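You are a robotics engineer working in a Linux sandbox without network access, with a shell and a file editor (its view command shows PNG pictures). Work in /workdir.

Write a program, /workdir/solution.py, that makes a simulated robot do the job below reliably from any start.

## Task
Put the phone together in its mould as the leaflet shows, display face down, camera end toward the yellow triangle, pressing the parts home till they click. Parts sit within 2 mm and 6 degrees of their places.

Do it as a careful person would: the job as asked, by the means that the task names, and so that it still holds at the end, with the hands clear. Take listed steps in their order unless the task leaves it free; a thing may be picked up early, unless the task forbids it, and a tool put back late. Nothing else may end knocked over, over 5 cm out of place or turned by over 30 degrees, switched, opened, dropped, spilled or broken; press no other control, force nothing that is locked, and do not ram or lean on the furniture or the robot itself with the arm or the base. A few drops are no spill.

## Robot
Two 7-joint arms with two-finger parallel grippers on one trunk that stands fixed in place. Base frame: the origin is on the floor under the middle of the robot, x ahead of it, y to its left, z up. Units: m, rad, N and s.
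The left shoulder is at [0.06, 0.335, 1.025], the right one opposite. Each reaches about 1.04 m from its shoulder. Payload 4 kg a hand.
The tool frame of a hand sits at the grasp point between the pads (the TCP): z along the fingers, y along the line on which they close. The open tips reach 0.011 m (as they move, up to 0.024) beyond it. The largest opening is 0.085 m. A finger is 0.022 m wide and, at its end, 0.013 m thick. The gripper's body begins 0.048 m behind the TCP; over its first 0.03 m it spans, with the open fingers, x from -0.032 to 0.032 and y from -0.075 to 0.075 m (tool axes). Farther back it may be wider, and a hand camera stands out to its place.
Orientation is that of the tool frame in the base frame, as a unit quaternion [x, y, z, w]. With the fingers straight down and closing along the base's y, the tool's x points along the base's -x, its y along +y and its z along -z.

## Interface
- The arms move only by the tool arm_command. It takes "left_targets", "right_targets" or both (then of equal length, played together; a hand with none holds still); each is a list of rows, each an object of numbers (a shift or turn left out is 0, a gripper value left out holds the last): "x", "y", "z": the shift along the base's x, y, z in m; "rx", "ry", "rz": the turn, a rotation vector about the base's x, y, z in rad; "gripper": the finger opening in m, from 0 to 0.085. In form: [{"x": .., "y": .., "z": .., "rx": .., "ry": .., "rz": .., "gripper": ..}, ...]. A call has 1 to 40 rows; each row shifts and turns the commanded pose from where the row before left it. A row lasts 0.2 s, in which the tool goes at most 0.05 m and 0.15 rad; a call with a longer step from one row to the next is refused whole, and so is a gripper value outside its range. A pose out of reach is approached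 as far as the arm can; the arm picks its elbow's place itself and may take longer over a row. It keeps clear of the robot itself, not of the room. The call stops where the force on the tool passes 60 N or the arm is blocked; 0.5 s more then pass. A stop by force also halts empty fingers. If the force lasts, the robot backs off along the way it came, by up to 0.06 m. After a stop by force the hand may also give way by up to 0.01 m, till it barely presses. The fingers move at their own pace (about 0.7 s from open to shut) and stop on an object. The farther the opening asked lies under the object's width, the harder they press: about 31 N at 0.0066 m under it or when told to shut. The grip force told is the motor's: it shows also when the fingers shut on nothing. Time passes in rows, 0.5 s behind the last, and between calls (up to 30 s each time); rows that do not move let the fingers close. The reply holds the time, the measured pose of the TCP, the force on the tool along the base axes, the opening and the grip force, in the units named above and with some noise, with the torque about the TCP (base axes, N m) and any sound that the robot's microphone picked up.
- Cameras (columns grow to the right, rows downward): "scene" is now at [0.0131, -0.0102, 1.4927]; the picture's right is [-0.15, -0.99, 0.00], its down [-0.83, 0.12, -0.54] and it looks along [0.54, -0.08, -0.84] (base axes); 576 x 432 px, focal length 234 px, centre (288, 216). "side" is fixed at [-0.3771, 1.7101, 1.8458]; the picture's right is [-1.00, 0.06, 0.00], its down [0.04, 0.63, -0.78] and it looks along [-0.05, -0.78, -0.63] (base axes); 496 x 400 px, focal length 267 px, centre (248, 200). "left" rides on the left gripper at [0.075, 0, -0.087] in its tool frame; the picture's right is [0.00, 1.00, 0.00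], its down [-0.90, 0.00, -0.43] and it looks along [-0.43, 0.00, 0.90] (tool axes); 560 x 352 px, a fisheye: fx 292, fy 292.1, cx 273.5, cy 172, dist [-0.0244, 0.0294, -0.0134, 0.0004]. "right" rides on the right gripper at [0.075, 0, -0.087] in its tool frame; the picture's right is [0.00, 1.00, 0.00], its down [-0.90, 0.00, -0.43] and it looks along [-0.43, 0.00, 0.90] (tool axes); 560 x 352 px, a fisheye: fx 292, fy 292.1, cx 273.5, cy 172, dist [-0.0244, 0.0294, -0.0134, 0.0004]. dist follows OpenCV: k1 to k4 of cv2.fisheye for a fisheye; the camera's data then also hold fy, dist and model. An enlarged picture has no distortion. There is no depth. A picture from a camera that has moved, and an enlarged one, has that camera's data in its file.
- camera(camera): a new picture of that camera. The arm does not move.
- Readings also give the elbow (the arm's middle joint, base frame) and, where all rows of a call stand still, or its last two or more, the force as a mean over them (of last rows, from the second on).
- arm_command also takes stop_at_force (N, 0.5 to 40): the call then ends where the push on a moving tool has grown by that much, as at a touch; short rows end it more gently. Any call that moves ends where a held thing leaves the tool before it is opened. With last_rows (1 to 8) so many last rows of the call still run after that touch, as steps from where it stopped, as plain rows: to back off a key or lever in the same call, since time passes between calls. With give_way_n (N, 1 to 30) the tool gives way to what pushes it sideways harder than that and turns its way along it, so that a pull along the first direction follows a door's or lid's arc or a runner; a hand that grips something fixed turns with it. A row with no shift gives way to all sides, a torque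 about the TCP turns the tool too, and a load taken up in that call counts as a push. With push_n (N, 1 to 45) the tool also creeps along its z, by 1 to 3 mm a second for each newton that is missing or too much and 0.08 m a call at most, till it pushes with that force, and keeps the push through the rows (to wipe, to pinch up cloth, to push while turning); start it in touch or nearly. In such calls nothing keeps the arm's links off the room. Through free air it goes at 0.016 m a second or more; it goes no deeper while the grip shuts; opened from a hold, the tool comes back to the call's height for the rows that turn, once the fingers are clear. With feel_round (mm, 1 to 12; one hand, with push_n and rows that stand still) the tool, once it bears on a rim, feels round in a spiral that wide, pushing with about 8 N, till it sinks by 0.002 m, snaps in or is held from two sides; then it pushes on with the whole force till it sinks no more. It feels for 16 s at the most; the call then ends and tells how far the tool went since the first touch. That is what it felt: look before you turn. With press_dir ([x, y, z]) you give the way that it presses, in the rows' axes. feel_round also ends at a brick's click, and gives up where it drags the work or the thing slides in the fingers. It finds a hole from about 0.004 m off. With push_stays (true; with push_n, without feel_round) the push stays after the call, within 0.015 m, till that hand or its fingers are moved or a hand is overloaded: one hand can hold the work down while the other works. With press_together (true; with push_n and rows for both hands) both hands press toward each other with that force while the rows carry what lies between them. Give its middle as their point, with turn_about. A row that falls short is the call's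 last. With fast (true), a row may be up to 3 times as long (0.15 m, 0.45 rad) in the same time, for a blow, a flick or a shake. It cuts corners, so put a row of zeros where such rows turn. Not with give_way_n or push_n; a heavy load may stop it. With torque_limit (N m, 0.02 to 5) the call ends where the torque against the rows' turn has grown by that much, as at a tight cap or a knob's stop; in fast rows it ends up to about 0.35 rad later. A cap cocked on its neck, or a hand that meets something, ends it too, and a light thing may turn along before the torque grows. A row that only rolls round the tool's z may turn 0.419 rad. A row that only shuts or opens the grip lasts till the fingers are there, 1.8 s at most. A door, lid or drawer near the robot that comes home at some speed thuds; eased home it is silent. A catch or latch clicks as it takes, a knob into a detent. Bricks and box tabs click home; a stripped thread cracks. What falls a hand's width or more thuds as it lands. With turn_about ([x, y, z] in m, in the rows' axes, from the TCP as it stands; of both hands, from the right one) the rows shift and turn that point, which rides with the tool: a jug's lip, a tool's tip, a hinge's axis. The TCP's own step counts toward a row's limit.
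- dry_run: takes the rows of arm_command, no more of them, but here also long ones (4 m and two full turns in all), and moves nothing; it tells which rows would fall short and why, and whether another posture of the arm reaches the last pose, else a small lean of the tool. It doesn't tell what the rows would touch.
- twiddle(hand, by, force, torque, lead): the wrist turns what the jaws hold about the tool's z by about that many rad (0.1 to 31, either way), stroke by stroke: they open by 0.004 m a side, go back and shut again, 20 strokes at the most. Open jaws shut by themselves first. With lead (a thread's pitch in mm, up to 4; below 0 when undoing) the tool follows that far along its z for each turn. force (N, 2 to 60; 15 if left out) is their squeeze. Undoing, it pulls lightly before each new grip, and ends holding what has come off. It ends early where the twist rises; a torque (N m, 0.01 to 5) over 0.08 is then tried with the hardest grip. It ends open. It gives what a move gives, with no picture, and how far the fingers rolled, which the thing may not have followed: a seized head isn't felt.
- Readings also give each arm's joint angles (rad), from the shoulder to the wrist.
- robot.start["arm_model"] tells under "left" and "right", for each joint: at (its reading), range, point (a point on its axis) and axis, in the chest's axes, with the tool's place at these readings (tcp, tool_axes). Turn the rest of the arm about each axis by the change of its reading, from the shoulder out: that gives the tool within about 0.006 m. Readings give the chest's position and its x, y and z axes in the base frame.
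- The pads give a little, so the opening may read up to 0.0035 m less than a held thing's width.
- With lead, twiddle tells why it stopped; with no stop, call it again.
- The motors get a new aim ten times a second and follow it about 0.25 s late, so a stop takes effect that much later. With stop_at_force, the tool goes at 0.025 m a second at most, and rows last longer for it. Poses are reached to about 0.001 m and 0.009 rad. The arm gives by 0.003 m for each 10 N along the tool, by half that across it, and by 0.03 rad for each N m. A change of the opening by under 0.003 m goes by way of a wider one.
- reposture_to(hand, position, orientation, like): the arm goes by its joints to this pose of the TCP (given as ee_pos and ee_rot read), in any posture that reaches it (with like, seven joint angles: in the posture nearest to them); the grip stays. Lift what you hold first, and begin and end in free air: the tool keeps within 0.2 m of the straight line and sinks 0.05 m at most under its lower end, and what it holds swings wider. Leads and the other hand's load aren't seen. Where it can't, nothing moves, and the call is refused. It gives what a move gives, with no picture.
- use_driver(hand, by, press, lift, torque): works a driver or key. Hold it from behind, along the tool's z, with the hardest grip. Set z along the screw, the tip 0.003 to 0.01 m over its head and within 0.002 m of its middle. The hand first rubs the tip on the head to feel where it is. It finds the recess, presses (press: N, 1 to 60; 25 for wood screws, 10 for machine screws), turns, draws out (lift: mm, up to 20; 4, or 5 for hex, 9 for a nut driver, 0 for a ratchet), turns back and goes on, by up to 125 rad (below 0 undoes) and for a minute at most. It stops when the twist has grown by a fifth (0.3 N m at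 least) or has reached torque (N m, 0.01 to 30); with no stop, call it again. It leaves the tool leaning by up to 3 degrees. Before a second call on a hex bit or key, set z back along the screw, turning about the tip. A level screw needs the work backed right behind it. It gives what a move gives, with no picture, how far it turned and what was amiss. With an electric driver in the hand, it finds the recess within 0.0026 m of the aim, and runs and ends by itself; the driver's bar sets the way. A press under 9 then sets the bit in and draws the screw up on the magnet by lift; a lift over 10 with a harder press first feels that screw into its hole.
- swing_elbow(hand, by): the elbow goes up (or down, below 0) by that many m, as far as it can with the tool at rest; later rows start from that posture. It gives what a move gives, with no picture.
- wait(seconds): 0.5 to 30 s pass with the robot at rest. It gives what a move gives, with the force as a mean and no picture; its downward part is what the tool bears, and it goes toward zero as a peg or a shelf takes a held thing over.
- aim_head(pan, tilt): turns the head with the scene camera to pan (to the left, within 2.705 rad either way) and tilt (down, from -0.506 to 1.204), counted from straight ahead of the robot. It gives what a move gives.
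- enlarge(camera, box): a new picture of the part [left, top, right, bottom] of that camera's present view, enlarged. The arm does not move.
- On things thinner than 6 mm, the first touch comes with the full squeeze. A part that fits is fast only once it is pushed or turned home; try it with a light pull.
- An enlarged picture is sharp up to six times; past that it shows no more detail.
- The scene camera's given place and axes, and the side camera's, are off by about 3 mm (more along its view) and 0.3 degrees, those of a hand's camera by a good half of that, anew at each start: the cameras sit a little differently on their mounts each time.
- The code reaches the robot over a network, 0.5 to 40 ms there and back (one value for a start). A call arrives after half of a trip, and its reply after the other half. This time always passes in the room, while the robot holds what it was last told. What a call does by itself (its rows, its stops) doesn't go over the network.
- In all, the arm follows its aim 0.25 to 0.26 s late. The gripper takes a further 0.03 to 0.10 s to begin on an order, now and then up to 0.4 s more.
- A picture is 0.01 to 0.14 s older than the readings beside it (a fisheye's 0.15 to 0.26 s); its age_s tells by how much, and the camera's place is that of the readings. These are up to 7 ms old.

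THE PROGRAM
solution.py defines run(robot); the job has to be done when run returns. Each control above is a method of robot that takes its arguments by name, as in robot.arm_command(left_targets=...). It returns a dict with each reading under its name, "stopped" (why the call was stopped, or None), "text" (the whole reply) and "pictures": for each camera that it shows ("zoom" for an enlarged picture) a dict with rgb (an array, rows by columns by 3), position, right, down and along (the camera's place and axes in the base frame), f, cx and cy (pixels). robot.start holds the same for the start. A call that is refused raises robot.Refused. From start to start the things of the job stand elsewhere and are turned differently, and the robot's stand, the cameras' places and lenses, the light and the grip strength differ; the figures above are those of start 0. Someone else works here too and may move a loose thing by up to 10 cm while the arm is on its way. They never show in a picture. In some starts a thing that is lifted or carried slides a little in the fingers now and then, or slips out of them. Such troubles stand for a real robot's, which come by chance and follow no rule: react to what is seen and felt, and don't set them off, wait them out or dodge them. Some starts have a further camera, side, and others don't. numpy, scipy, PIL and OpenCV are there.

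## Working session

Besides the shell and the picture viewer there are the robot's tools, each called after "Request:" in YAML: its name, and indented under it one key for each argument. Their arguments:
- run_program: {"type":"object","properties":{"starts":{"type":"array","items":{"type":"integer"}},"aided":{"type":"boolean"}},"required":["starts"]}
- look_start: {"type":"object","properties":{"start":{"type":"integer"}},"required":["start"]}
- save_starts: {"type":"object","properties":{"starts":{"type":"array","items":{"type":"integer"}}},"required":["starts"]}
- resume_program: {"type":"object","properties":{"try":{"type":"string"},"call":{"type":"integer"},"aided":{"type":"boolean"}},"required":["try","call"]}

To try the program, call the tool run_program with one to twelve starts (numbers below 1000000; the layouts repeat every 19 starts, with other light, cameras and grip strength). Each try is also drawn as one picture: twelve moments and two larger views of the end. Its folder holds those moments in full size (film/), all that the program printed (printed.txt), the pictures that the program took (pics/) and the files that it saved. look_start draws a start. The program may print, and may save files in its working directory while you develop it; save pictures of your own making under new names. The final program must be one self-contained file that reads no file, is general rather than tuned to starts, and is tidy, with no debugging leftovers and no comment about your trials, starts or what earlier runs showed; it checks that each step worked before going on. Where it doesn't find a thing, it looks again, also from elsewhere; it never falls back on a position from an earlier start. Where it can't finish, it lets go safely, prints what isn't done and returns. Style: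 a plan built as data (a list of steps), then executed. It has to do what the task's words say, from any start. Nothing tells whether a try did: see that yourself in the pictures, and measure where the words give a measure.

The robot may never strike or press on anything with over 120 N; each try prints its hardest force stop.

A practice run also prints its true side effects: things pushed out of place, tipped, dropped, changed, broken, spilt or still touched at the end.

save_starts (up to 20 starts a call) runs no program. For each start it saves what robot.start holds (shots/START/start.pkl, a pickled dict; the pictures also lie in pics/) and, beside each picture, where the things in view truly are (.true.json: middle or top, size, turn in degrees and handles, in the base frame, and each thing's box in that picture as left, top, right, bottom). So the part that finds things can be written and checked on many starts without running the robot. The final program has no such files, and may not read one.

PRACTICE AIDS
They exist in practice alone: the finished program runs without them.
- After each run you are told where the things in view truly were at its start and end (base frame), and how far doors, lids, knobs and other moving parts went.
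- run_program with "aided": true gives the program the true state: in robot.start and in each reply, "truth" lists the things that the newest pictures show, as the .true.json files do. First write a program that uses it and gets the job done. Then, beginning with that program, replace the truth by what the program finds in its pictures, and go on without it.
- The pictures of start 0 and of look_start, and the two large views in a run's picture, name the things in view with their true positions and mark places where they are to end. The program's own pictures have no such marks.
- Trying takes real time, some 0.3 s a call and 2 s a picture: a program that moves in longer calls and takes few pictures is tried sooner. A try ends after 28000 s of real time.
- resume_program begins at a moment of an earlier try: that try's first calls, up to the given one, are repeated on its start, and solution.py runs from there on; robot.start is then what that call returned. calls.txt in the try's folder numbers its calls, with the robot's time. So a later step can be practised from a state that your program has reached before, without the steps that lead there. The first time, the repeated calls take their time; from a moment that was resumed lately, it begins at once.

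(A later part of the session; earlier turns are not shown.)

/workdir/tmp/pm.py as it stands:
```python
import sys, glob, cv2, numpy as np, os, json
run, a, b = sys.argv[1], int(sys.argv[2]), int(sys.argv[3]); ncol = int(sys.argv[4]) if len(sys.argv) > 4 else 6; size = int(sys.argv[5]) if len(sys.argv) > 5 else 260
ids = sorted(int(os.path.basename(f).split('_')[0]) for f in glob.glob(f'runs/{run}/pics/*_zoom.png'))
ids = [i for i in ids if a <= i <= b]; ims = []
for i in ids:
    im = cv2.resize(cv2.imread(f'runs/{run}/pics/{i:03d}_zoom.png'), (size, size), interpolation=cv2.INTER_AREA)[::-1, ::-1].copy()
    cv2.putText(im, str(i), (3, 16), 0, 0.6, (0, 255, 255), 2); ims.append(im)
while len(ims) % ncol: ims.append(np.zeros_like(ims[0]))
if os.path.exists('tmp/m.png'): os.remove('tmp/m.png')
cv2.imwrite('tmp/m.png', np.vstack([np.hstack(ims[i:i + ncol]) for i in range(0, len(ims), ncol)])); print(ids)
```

View /workdir/tmp/m.png

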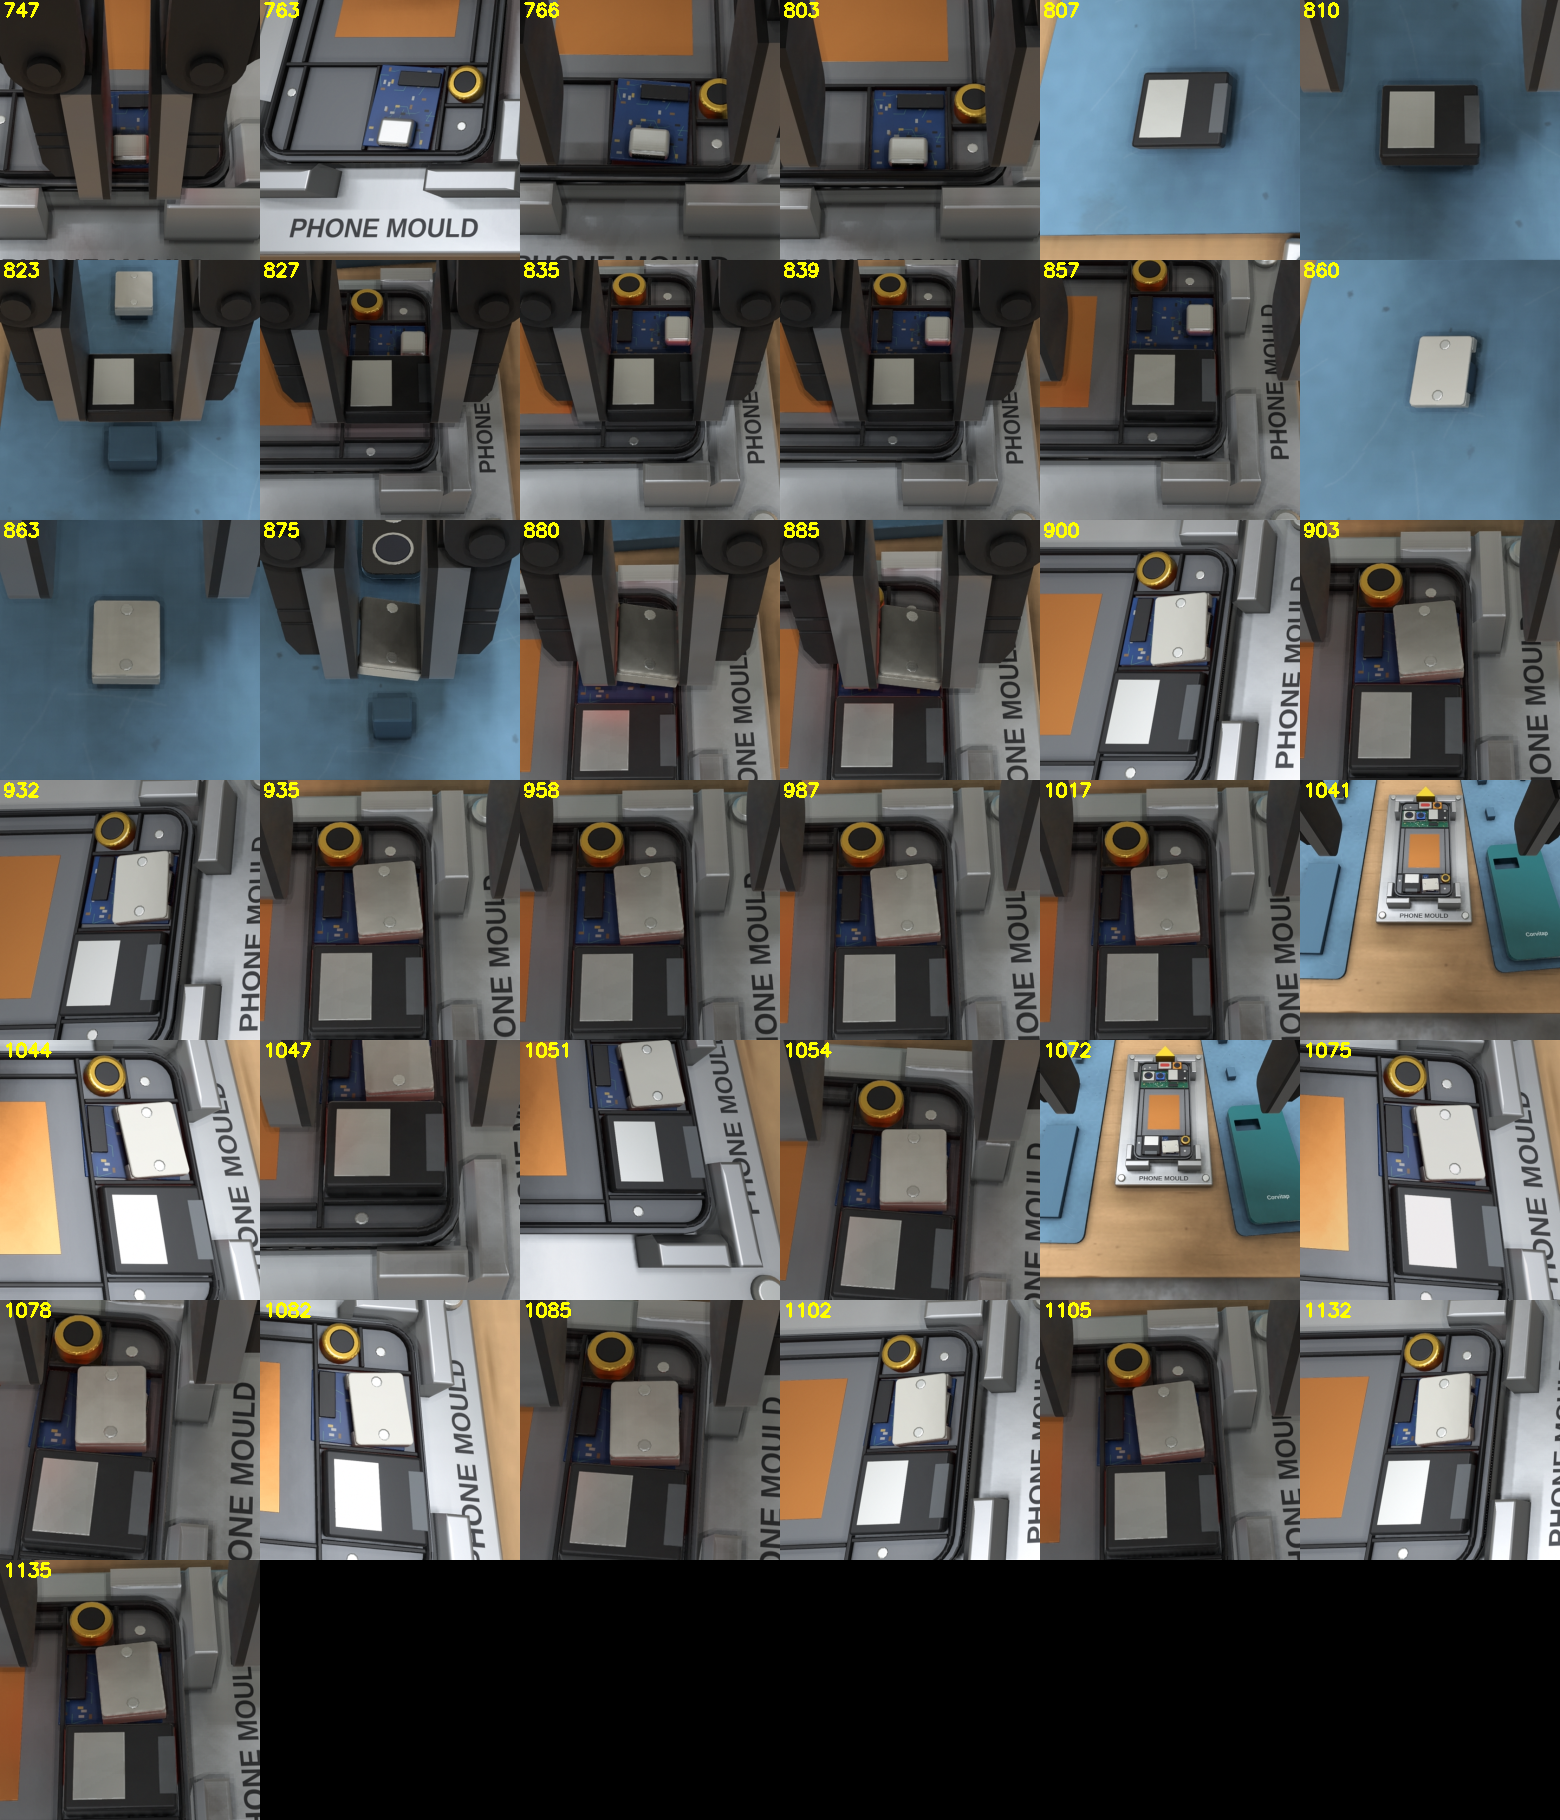

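```bash
cd /workdir && python3 tmp/pm.py 057_start46 1136 1761 8 200; cat src/b_vision.py | sed -n 1,296p
```

```text
[1179, 1214, 1240, 1257, 1260, 1263, 1267, 1270, 1296, 1299, 1302, 1306, 1309, 1326, 1329, 1352, 1355, 1395, 1422, 1452, 1473, 1476, 1479, 1483, 1486, 1511, 1514, 1517, 1520, 1523, 1527, 1530, 1545, 1548, 1574, 1577, 1602, 1630, 1657, 1676, 1679, 1682, 1686, 1689, 1701, 1704, 1715, 1718, 1721, 1725, 1728, 1742, 1745, 1748, 1752, 1755]
# ------------------------------------------------------------------ seeing

Fit = namedtuple("Fit", "pose support")
Edges = namedtuple("Edges", "points tangents contrast")
TONES = np.array([[1 / 3, 1 / 3, 1 / 3], [0.9, 0, -0.9], [-0.6, 1.2, -0.6]], np.float32)


def tones(rgb):
    """Brightness and two hues on a log scale, where a change of light only adds a constant."""
    return np.log(np.asarray(rgb, np.float32) + 25) @ TONES.T


def fill(canvas, pixels, value):
    corners = np.round(np.clip(pixels, -1e5, 1e5) * 16).astype(np.int32)
    cv2.fillConvexPoly(canvas, cv2.convexHull(corners), value, cv2.LINE_8, 4)


def paint(shape, project, size):
    """Draw a shape seen from above, layer by layer. Gives a picture of face numbers and the faces' tones."""
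    faces = np.zeros(size, np.int32)
    levels = sorted({z for p in shape for z in (p.low, p.high)})
    for low, high in zip(levels, levels[1:]):
        layer = [(k, p, project(at_height(p.outline, high))) for k, p in enumerate(shape) if p.low <= low < p.high]
        for k, p, top in layer:
            fill(faces, np.vstack([project(at_height(p.outline, low)), top]), 2 * k + 1)
        for k, p, top in layer:
            if p.high == high:
                fill(faces, top, 2 * k + 2)
    colours = [(0, 0, 0)] + [np.multiply(p.colour, shading) for p in shape for shading in (0.6, 1)]
    return faces, tones(colours)


class View:
    """An enlarged picture with the pose of its camera, and the pixels that the fingers hide."""

    def __init__(self, picture, camera, tool=None):
        self.image = tones(picture["rgb"])
        self.f, self.centre = picture["f"], np.array([picture["cx"], picture["cy"]])
        self.camera, self.tool = camera, tool
        self.hidden = np.zeros(self.image.shape[:2], np.uint8)
        self.blur = self.slopes = None

    def pixels(self, seen):
        return self.f * seen[..., :2] / np.maximum(seen[..., 2:], 1) + self.centre

    def project(self, points, frame=np.eye(4)):
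        return self.pixels(carry(inverse(self.camera) @ frame, points))

    def scale(self, frame):
        """Pixels to the millimetre at a frame's origin."""
        return self.f / max(carry(inverse(self.camera), frame[:3, 3])[2], 1)

    def hide(self, points, frame):
        fill(self.hidden, self.project(points, frame), 1)

    def read(self, layer, pixels, blend=cv2.INTER_LINEAR, outside=0):
        grid = pixels.reshape(len(pixels), -1, 2).astype(np.float32)
        values = cv2.remap(layer, grid, None, blend, borderMode=cv2.BORDER_CONSTANT, borderValue=(outside,) * 4)
        return values.reshape(pixels.shape[:-1] + layer.shape[2:])

    def shows(self, pixels):
        return self.read(self.hidden, pixels, cv2.INTER_NEAREST, outside=1) == 0

    def steps(self, pixels, normals, contrast, blur):
        """How strong an edge of the expected direction and contrast is at these pixels (last axis: edge)."""
        blur = round(max(float(blur), 1.0), 1)
        if blur != self.blur:
            soft = cv2.GaussianBlur(self.image, (0, 0), blur) * (blur * 2.5 / 8)
            self.blur, self.slopes = blur, [cv2.Sobel(soft, cv2.CV_32F, *order) for order in ((1, 0), (0, 1))]
        du, dv = (self.read(layer, pixels) for layer in self.slopes)
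        nu, nv = normals[:, :1].astype(np.float32), normals[:, 1:].astype(np.float32)
        across, along = du * nu + dv * nv, dv * nu - du * nv
        signed = np.einsum("...k,...k->...", across, contrast.astype(np.float32))
        strength = np.where(contrast.any(1), signed, 0.6 * np.linalg.norm(across, axis=-1))
        return strength - 0.4 * np.linalg.norm(along, axis=-1)


def edge_pixels(view, edges, seen):
    """Where edges fall in a picture when their shape stands at `seen` in the camera's frame, and their normals."""
    pixels = view.pixels(carry(seen, edges.points))
    run = view.pixels(carry(seen, edges.points + 0.1 * edges.tangents)) - pixels
    run /= np.maximum(np.linalg.norm(run, axis=1, keepdims=True), 1e-9)
    return pixels, run[:, ::-1] * (-1, 1)


def visible_edges(view, shape, frame, around=()):
    """Sample the edges of a shape that the view should show. `around` hides some and backs others."""
    spacing = np.clip(radius_of(shape) / 30, 0.45, 1.6)
    scene = list(shape) + list(around)
    faces, colours = paint(scene, lambda points: view.project(points, frame), view.hidden.shape)
    samples = []
    for k, prism in enumerate(shape):
        sides = np.roll(prism.outline, -1, 0) - prism.outline
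        lengths = np.hypot(*sides.T)
        ends, count = np.cumsum(lengths), max(int(lengths.sum() / spacing), 8) * prism.sharp
        for run in (np.arange(count) + 0.5) * ends[-1] / max(count, 1):
            n = np.searchsorted(ends, run)
            point = prism.outline[n] + sides[n] * (1 + (run - ends[n]) / lengths[n])
            samples += [(*point, z, *sides[n] / lengths[n], 0, k, z == prism.high) for z in (prism.low, prism.high)]
    samples = np.array(samples)
    edges, owner, top = Edges(samples[:, :3], samples[:, 3:6], None), samples[:, 6], samples[:, 7] > 0
    pixels, normals = edge_pixels(view, edges, inverse(view.camera) @ frame)
    inner, outer = (view.read(faces.astype(np.float32), pixels + side * normals, cv2.INTER_NEAREST).astype(int)
                    for side in (-2, 2))
    owned = np.where(top, inner == 2 * owner + 2, (inner == 2 * owner + 1) | (inner == 2 * owner + 2))
    eye = carry(inverse(frame), view.camera[:3, 3]) - edges.points
    facing = np.cross(eye, edges.tangents)[:, 2] > 0
    step = colours[outer] - colours[inner]
    size = np.linalg.norm(step, axis=1)
    known = np.array([False] + [p.colour != MIRROR for p in scene for _ in range(2)])
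    known = known[inner] & known[outer]
    keep = (owned & (top | facing) & ((outer == 0) | (size > 0.25) | (top & ~known)) & (outer != inner)
            & view.shows(pixels - 4 * normals) & view.shows(pixels + 4 * normals))
    contrast = step / np.maximum(size, 1e-6)[:, None] * known[:, None]
    return Edges(edges.points[keep], edges.tangents[keep], contrast[keep])


def shaken(frame, vector, radius):
    """Move a frame in its own axes; turns are given as the travel at that radius."""
    return frame @ rigid(vector[:3], np.divide(vector[3:], radius))


def sweep(views, shape, frame, spans, around=(), grain=0.4):
    """Try all poses within `spans` (three shifts, three turns) of a frame for the one whose edges show best."""
    edges = [visible_edges(view, shape, frame, around) for view in views]
    thinning = 1 + sum(len(e.points) for e in edges) // 240
    seeing = [(view, Edges(*(column[::thinning] for column in e)))
              for view, e in zip(views, edges) if len(e.points) >= 12]
    radius = radius_of(shape)
    levers = np.append(np.minimum(1.5 * bounds(shape)[-1, 1::-1] / radius, 1), 1)
    grids = [np.linspace(-span, span, 1 + 2 * int(np.ceil(span / step - 0.01)))
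             for span, step in zip(spans, grain * np.append((1, 1, 1), 1.75 / levers))]
    shifts = np.array(list(itertools.product(*grids[:3])))
    best, toll = (-np.inf, frame), 1.2 / grain / max(sum(len(sample.points) for _, sample in seeing), 12)
    for turn in itertools.product(*grids[3:]):
        scores = -toll * (np.linalg.norm(shifts, axis=1) + np.linalg.norm(turn * levers))
        for view, sample in seeing:
            start = inverse(view.camera) @ frame
            seen = shaken(start, (0, 0, 0, *turn), radius)
            pixels = view.pixels(carry(seen, sample.points) + (shifts @ start[:3, :3].T)[:, None])
            normals = edge_pixels(view, sample, seen)[1]
            steps = view.steps(pixels, normals, sample.contrast, 0.75 * grain * view.scale(frame))
            scores = scores + np.tanh(steps / 0.3).clip(-0.3).mean(1) / len(seeing)
        if scores.max() > best[0]:
            best = (scores.max(), shaken(frame, (*shifts[scores.argmax()], *turn), radius))
    return best[1]


def top_samples(shape, blur):
    """Points spread over the top of a shape, with its tones there as a blurred picture shows them."""
    pitch = radius_of(shape) / 60
    faces, colours = paint(shape, lambda points: points[:, :2] / pitch + 64, (129, 129))
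    inside = cv2.erode(np.uint8(faces > 0), np.ones((1 + 2 * int(blur / pitch),) * 2))
    rows, columns = 4 * np.argwhere(inside[::4, ::4]).T
    soft, share = (cv2.GaussianBlur(np.float32(layer), (0, 0), blur / pitch)[rows, columns]
                   for layer in (colours[faces] * (faces > 0)[..., None], faces > 0))
    heights = np.array([p.high for p in shape])[(faces[rows, columns] - 1) // 2]
    return np.column_stack([(columns - 64) * pitch, (rows - 64) * pitch, heights]), soft / share[:, None]


def hunt(views, shape, frame, spans):
    """Breed poses within about `spans` (three shifts, three angles) of a frame, to match colours and edges best."""
    random, radius = np.random.default_rng(0), radius_of(shape)
    levers = np.append((1, 1, 0.6), np.append(0.6 * bounds(shape)[-1, 1::-1], radius))
    tries, best = random.uniform(-1, 1, (4000, 6)) * spans, frame
    for grain in np.geomspace(np.sqrt(radius) / 2.2, 0.5, 12):
        turns, scores = Rotation.from_rotvec(tries[:, 3:]).as_matrix(), 0
        points, expected = top_samples(shape, 0.6 * grain)
        for view in views:
            start, edges = inverse(view.camera) @ frame, visible_edges(view, shape, best)
            edges = Edges(*(column[::1 + len(edges.points) // 160] for column in edges))
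            tops, rims = (view.pixels(carry(start, samples @ turns.transpose(0, 2, 1) + tries[:, None, :3]))
                          for samples in (points, edges.points))
            soft = cv2.GaussianBlur(view.image, (0, 0), 0.6 * grain * view.scale(frame))
            cast = np.median(view.read(soft, view.project(points, best)) - expected, axis=0)
            misfit = ((view.read(soft, tops) - expected - cast) ** 2).sum(-1)
            scores = scores + np.where(view.shows(tops), 1 / (1 + misfit / 0.06), 0.5).mean(1)
            if len(edges.points) >= 12:
                normals = edge_pixels(view, edges, inverse(view.camera) @ best)[1]
                steps = view.steps(rims, normals, edges.contrast, 0.6 * grain * view.scale(frame))
                scores = scores + np.tanh(steps / 0.3).clip(-0.3).mean(1)
        elite = tries[np.argsort(-scores)[:40]]
        best = frame @ rigid(elite[0, :3], elite[0, 3:])
        mother, father, other = elite[random.integers(40, size=(3, 600))]
        tries = np.vstack([elite, mother + 0.5 * (father - other) + random.normal(0, 0.3 * grain, (600, 6)) / levers])
    return best


def match_edges(view, edges, seen, reach):
    """For each edge sample, the pixel of the best edge within reach, its normal and how far to trust it."""
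    scale = view.f / seen[2, 3]
    pixels, normals = edge_pixels(view, edges, seen)
    span = max(reach * scale, 2.0)
    ladder = np.linspace(-span, span, 21)
    steps = view.steps(pixels + ladder[:, None, None] * normals, normals, edges.contrast, 0.12 * scale)
    middle = steps[1:-1]
    peaks = np.where((middle >= steps[:-2]) & (middle > steps[2:]), middle, 0)
    rung = (np.tanh(peaks / 0.6) * (1 - 0.5 * (ladder[1:-1, None] / span) ** 2)).argmax(0)
    column = np.arange(len(pixels))
    before, peak, after = (steps[rung + k, column] for k in range(3))
    fraction = np.clip(0.5 * (before - after) / np.minimum(before - 2 * peak + after, -1e-6), -0.5, 0.5)
    offset = ladder[rung + 1] + fraction * (ladder[1] - ladder[0])
    trust = np.clip((peaks[rung, column] - 0.04) / 0.2, 0, 1) * np.where(edges.contrast.any(1), 1, 0.6)
    return pixels + offset[:, None] * normals, normals / scale, trust


def align(views, edges, seen_at, slack, reaches=(1.0, 0.7, 0.5, 0.4)):
    """Find the numbers for which seen_at(numbers), a shape's pose in each camera, lays its edges on the pictures'.

    `slack` is how far each number is expected to lie from zero. Gives them and the share of edges that agree.
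    """
    numbers, slack = np.zeros(len(slack)), np.maximum(slack, 1e-4)
    if sum(len(e.points) for e in edges) < 12:
        return numbers, 0.0
    pairs = [k for k, e in enumerate(edges) if len(e.points)]
    for reach in reaches:
        seen = seen_at(numbers)
        matches = [match_edges(views[k], edges[k], seen[k], reach) for k in pairs]
        trust = np.concatenate([match[2] for match in matches])

        def misses(values):
            frames = seen_at(values)
            return np.concatenate([((views[k].pixels(carry(frames[k], edges[k].points)) - found) * normals).sum(1)
                                   for k, (found, normals, _) in zip(pairs, matches)])

        now = misses(numbers)
        slopes = np.column_stack([(misses(numbers + nudge) - now) / 1e-3 for nudge in 1e-3 * np.eye(len(numbers))])
        change = np.zeros(len(numbers))
        for _ in range(5):
            weights = trust / (1 + ((now + slopes @ change) / (0.35 * reach)) ** 2) / 0.35 ** 2
            change = np.linalg.solve(slopes.T * weights @ slopes + np.diag(slack ** -2.0),
                                     -slopes.T @ (weights * now) - numbers / slack ** 2)
        numbers = numbers + change
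    agree = (np.abs(misses(numbers)) < 0.3) & (trust > 0.15)
    return numbers, agree.mean()


def refine(views, shape, frame, slack, around=()):
    """Fit a shape's pose to one view or more, starting within a millimetre of it."""
    radius = radius_of(shape)
    edges = [visible_edges(view, shape, frame, around) for view in views]
    to_cameras = [inverse(view.camera) for view in views]
    numbers, support = align(views, edges, lambda v: [c @ shaken(frame, v, radius) for c in to_cameras], slack)
    return Fit(shaken(frame, numbers, radius), support)


def candidates(view, shape, centre, span, yaws, ground=MAT, count=1):
    """Search a level square round `centre` for a shape on a plain ground. Gives (score, pose), best first."""
    radius, top = radius_of(shape), height_of(shape)
    pitch = max(np.sqrt(radius) / 4.5, 1 / view.scale(pose(*centre)))
    rim = int(round(np.clip(radius / 3, 3, 6) / pitch))
    border = cv2.getStructuringElement(cv2.MORPH_ELLIPSE, (2 * rim + 1,) * 2)
    half = int(np.ceil((radius + top) / pitch)) + rim + 1
    ticks = np.arange(-int(span / pitch) - half, int(span / pitch) + half + 1) * pitch
    plane = np.stack(np.broadcast_arrays(ticks[None] + centre[0], ticks[:, None] + centre[1], centre[2] + top), -1)
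    pixels = view.project(plane)
    soft = cv2.GaussianBlur(view.image, (0, 0), 0.5 * pitch * view.scale(pose(*centre)))
    emphasis = np.float32((0.4, 0.3, 2) if is_glossy(shape) else (0.7, 1, 1))
    shown = view.shows(pixels)
    image = np.where(shown[..., None], view.read(soft, pixels), tones(ground)) * emphasis
    power = (image ** 2).sum(-1)
    sight = np.add(centre, (0, 0, top)) - view.camera[:3, 3]
    best = np.full((len(ticks) - 2 * half,) * 2, -np.inf)
    best_yaw = np.zeros(best.shape)
    for yaw in yaws:
        def project(points):
            turned = carry(pose(yaw=yaw), points)
            return (turned[:, :2] + (top - turned[:, 2:]) * sight[:2] / sight[2]) * (2 / pitch) + 2 * half + 0.5

        faces, colours = paint(shape, project, (4 * half + 2,) * 2)
        colours[0] = tones(ground)
        template = cv2.GaussianBlur(cv2.resize(colours[faces], None, fx=0.5, fy=0.5, interpolation=cv2.INTER_AREA),
                                    (0, 0), 0.6) * emphasis
        mask = cv2.dilate((faces[::2, ::2] > 0).astype(np.float32), border)
        mask /= mask.sum()
        template -= np.tensordot(mask, template, 2)
        variance = (mask * (template ** 2).sum(-1)).sum()
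        means = [cv2.matchTemplate(np.ascontiguousarray(image[..., k]), mask, cv2.TM_CCORR) for k in range(3)]
        spread = cv2.matchTemplate(power, mask, cv2.TM_CCORR) - sum(mean ** 2 for mean in means)
        score = 2 * cv2.matchTemplate(image, template * mask[..., None], cv2.TM_CCORR) / (variance + spread.clip(0))
        best_yaw[score > best] = yaw
        best = np.maximum(best, score)
    found = []
    for _ in range(count):
        row, column = np.unravel_index(best.argmax(), best.shape)
        place = pose(*plane[row + half, column + half, :2], centre[2], best_yaw[row, column])
        found.append((float(best[row, column]), place))
        cv2.circle(best, (int(column), int(row)), int(radius / pitch), -np.inf, -1)
    return found


def yaw_range(shape, middle, span):
    step = min(2.2 / radius_of(shape), np.radians(12))
    return middle + np.linspace(-span, span, 1 + 2 * int(np.ceil(span / step)))
```

View /workdir/tmp/m.png

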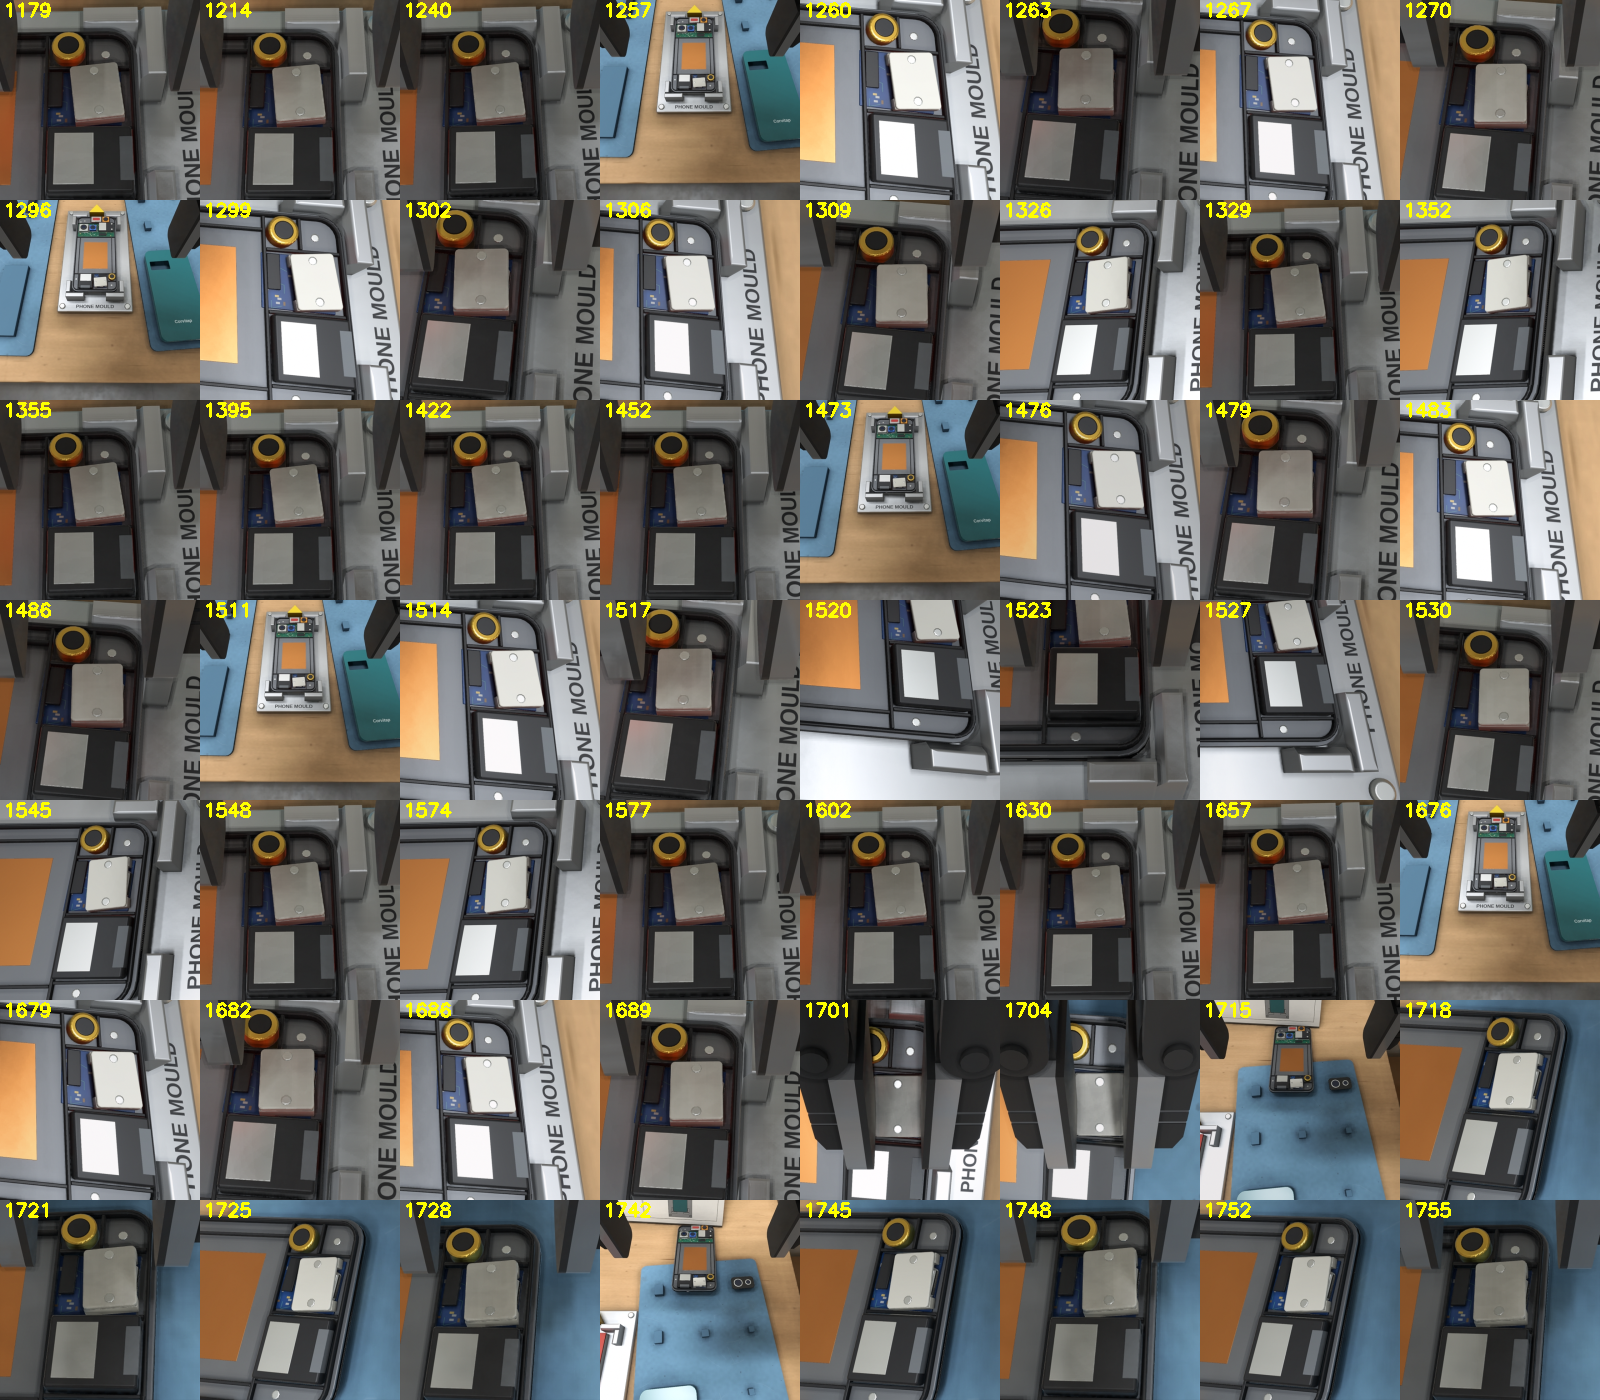

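```bash
cd /workdir && python3 tmp/pm.py 057_start46 863 903 3 500; cp tmp/m.png tmp/m2.png; python3 tmp/pm.py 057_start50 990 1268 8 200
```

```text
[863, 875, 880, 885, 900, 903]
[998, 1002, 1013, 1016, 1019, 1022, 1025, 1047, 1050, 1053, 1068, 1073, 1082, 1085, 1088, 1091, 1094, 1108, 1112, 1123, 1126, 1129, 1140, 1144, 1155, 1158, 1161, 1174, 1178, 1187, 1190, 1193, 1196, 1199, 1209, 1213, 1224, 1227, 1230, 1246, 1250, 1258, 1261, 1264]
```

View /workdir/tmp/m2.png

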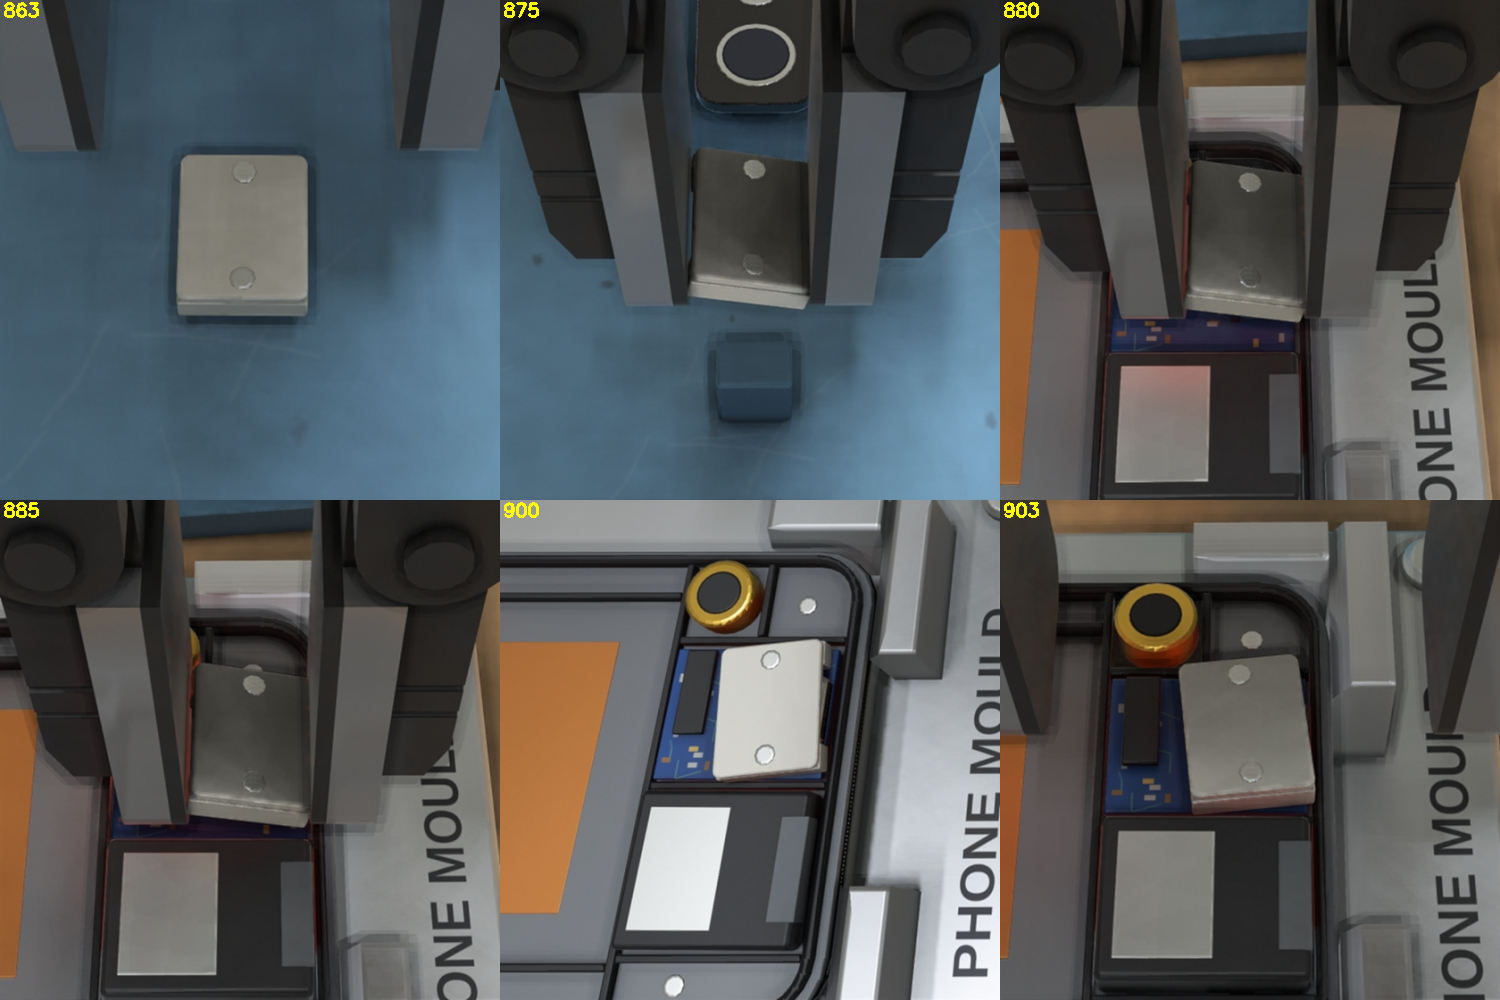

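View /workdir/tmp/m.png

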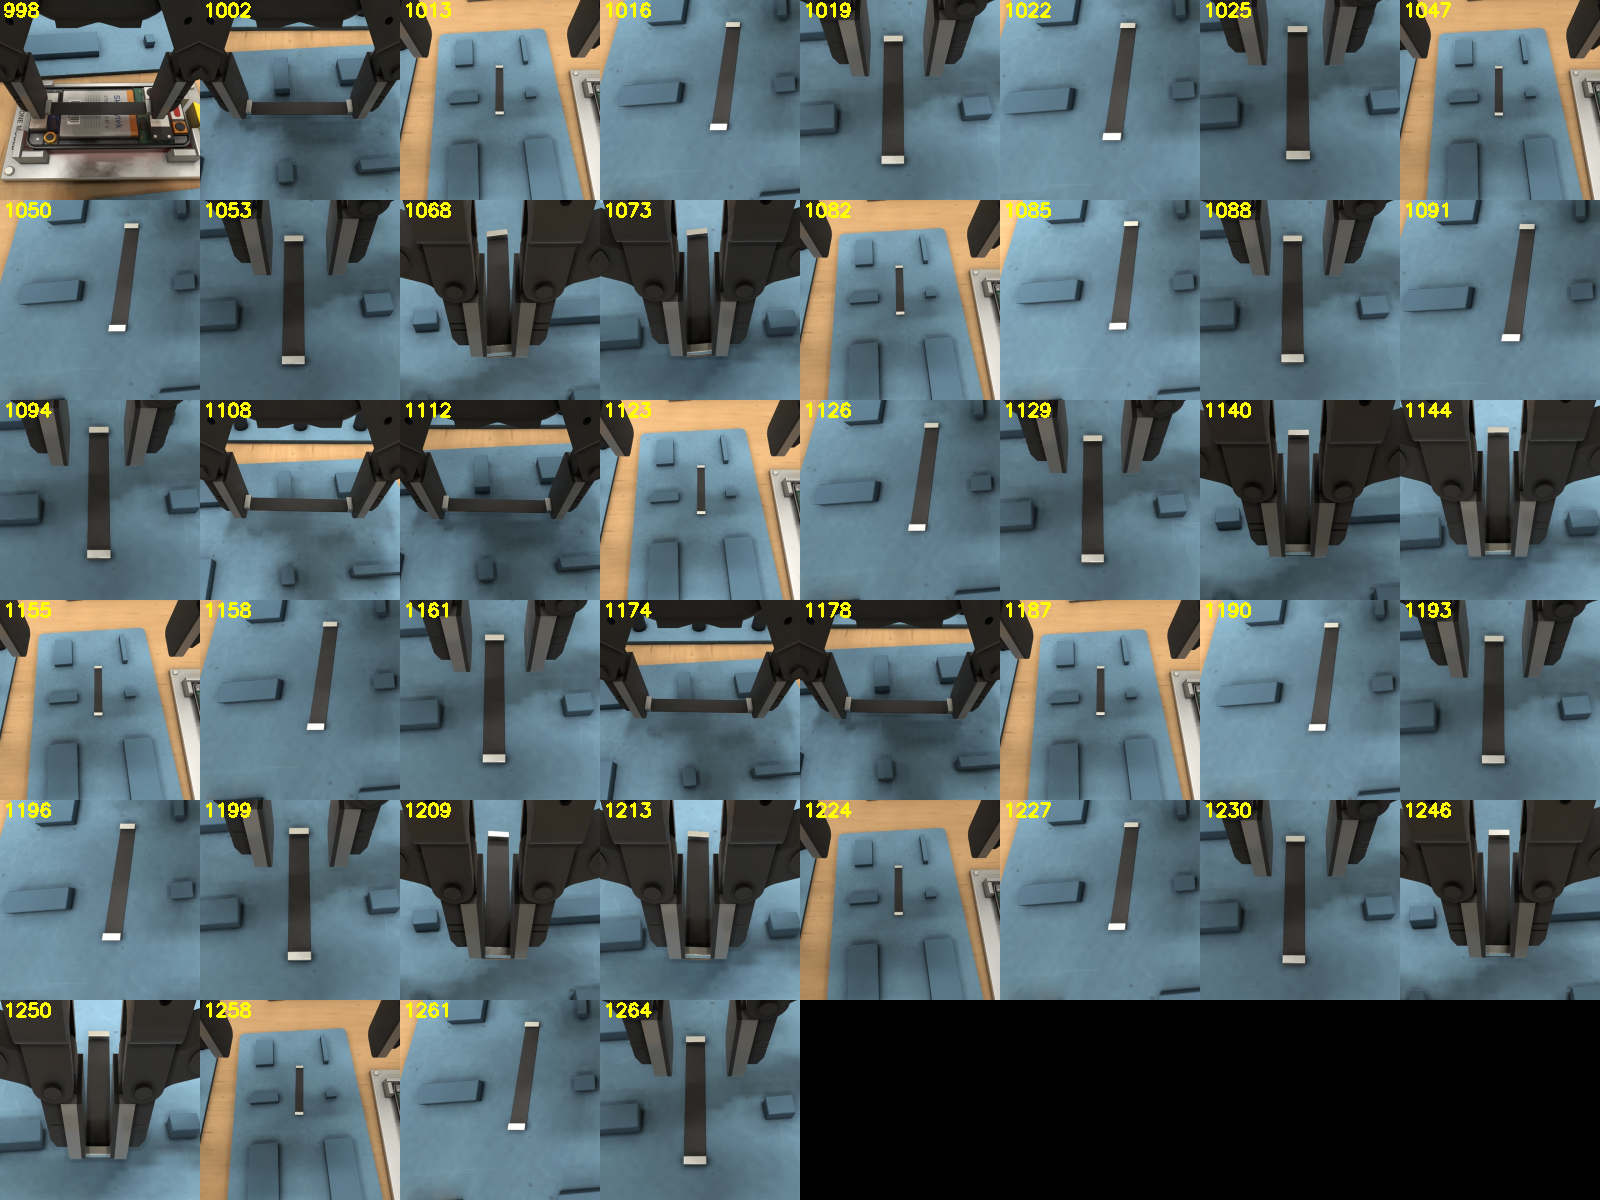

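```bash
cd /workdir && python3 tmp/pm.py 057_start50 905 1002 6 260; sed -n 1,232p src/a_models.py | grep -n "def \|link cable\|port cover\|charging" ; sed -n '/^def tumbled/,/^$/p;/^def flanks_of/,/^$/p;/"link cable"/,+3p;/"port cover"/,+3p' src/a_models.py
```

```text
[908, 911, 914, 928, 931, 934, 937, 940, 944, 948, 951, 954, 957, 960, 963, 966, 969, 972, 976, 979, 998, 1002]
20:def pose(x=0.0, y=0.0, z=0.0, yaw=0.0):
25:def rigid(shift=(0, 0, 0), turn=(0, 0, 0)):
31:def inverse(frame):
35:def carry(frame, points):
39:def at_height(points, z):
43:def yaw_of(frame):
47:def turn_of(frame):
51:def tilt_of(frame):
55:def wrap(angle, period=2 * np.pi):
59:def levelled(frame):
76:def outline(x0, x1, y0, y1, radius=0.0):
84:def box(x0, x1, y0, y1, low, high, colour, radius=0.0, sharp=True):
89:def slab(width, length, high, colour, radius=0.0):
93:def disc(x, y, radius, low, high, colour):
98:def fence(x, y, width, length, wall, low, high, colour, radius):
105:def camera_module(side, high, colour, barrel, lens):
110:def moved(shape, frame):
116:def tumbled(shape, turn):
125:def ribs(*lines):
129:def screws(radius, low, high, *places):
133:def guides():
165:    "charging board": slab(16.8, 21.5, 0.8, NAVY) + box(-2.9, 8.1, 5.3, 9.3, 0.8, 1.8, BLACK)
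169:    "port cover": box(-8.2, -5.2, -6.5, 6.5, 0, 3.2, MIRROR) + box(5.2, 8.2, -6.5, 6.5, 0, 3.2, MIRROR)
173:    "link cable": box(-5.2, 5.2, -37.4, -33.4, 0, 2.9, METAL) + box(-5.2, 5.2, 33.4, 37.4, 0, 2.9, METAL)
182:def bounds(shape, margin=0.0):
189:def radius_of(shape):
193:def height_of(shape):
197:def is_glossy(shape):
202:def highest(shape, footprint):
211:def stand_of(shape):
219:def mat_of(homes):
227:def flanks_of(shape):
def tumbled(shape, turn):
    """A shape as it rests on the ground after a turn onto its back or onto a side."""
    corners = carry(turn, bounds(shape))
    rest = pose(*-corners.mean(0)[:2], -corners[:, 2].min()) @ turn
    solids = [carry(rest, np.vstack([at_height(p.outline, z) for z in (p.low, p.high)])).round(2) for p in shape]
    return [p._replace(outline=cv2.convexHull(np.float32(solid[:, :2]))[:, 0].astype(float),
                       low=solid[:, 2].min(), high=solid[:, 2].max()) for p, solid in zip(shape, solids)]

    "port cover": box(-8.2, -5.2, -6.5, 6.5, 0, 3.2, MIRROR) + box(5.2, 8.2, -6.5, 6.5, 0, 3.2, MIRROR)
    + box(-8.2, 8.2, -6.5, 6.5, 3.2, 4.1, MIRROR, 1) + screws(1.2, 4.1, 4.3, (-6, 0), (6, 0)),
    "battery": box(-22, 22, -30, 24.5, 0, 4.4, WHITE) + box(-22, 22, 24.5, 30, 0, 4.5, ORANGE)
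    + box(-16, 16, 13, 18, 4.4, 4.45, PRINT, sharp=False) + box(-10.5, 10.5, -24, -15.5, 4.4, 4.45, STEEL, sharp=False),
    "link cable": box(-5.2, 5.2, -37.4, -33.4, 0, 2.9, METAL) + box(-5.2, 5.2, 33.4, 37.4, 0, 2.9, METAL)
    + box(-5.5, 5.5, -37.5, 22.3, 2.9, 3.4, BLACK) + box(-5.5, 5.5, 22.3, 37.6, 2.9, 3, BLACK, sharp=False)
    + box(-5.5, 5.5, 22.3, 37.6, 3, 3.4, ORANGE),
    "back": slab(60, 128, 6.9, TEAL, 8) + box(-25.6, 1.3, 32, 45.8, 6.9, 6.95, SHADE),
def flanks_of(shape):
    """Points along the edges of a shape."""
    return np.vstack([at_height(np.linspace(start, end, int(4 * np.hypot(*(end - start))) + 2), z)
                      for p in shape
                      for start, end in zip(p.outline, np.roll(p.outline, 1, 0)) for z in (p.low, p.high)])
```

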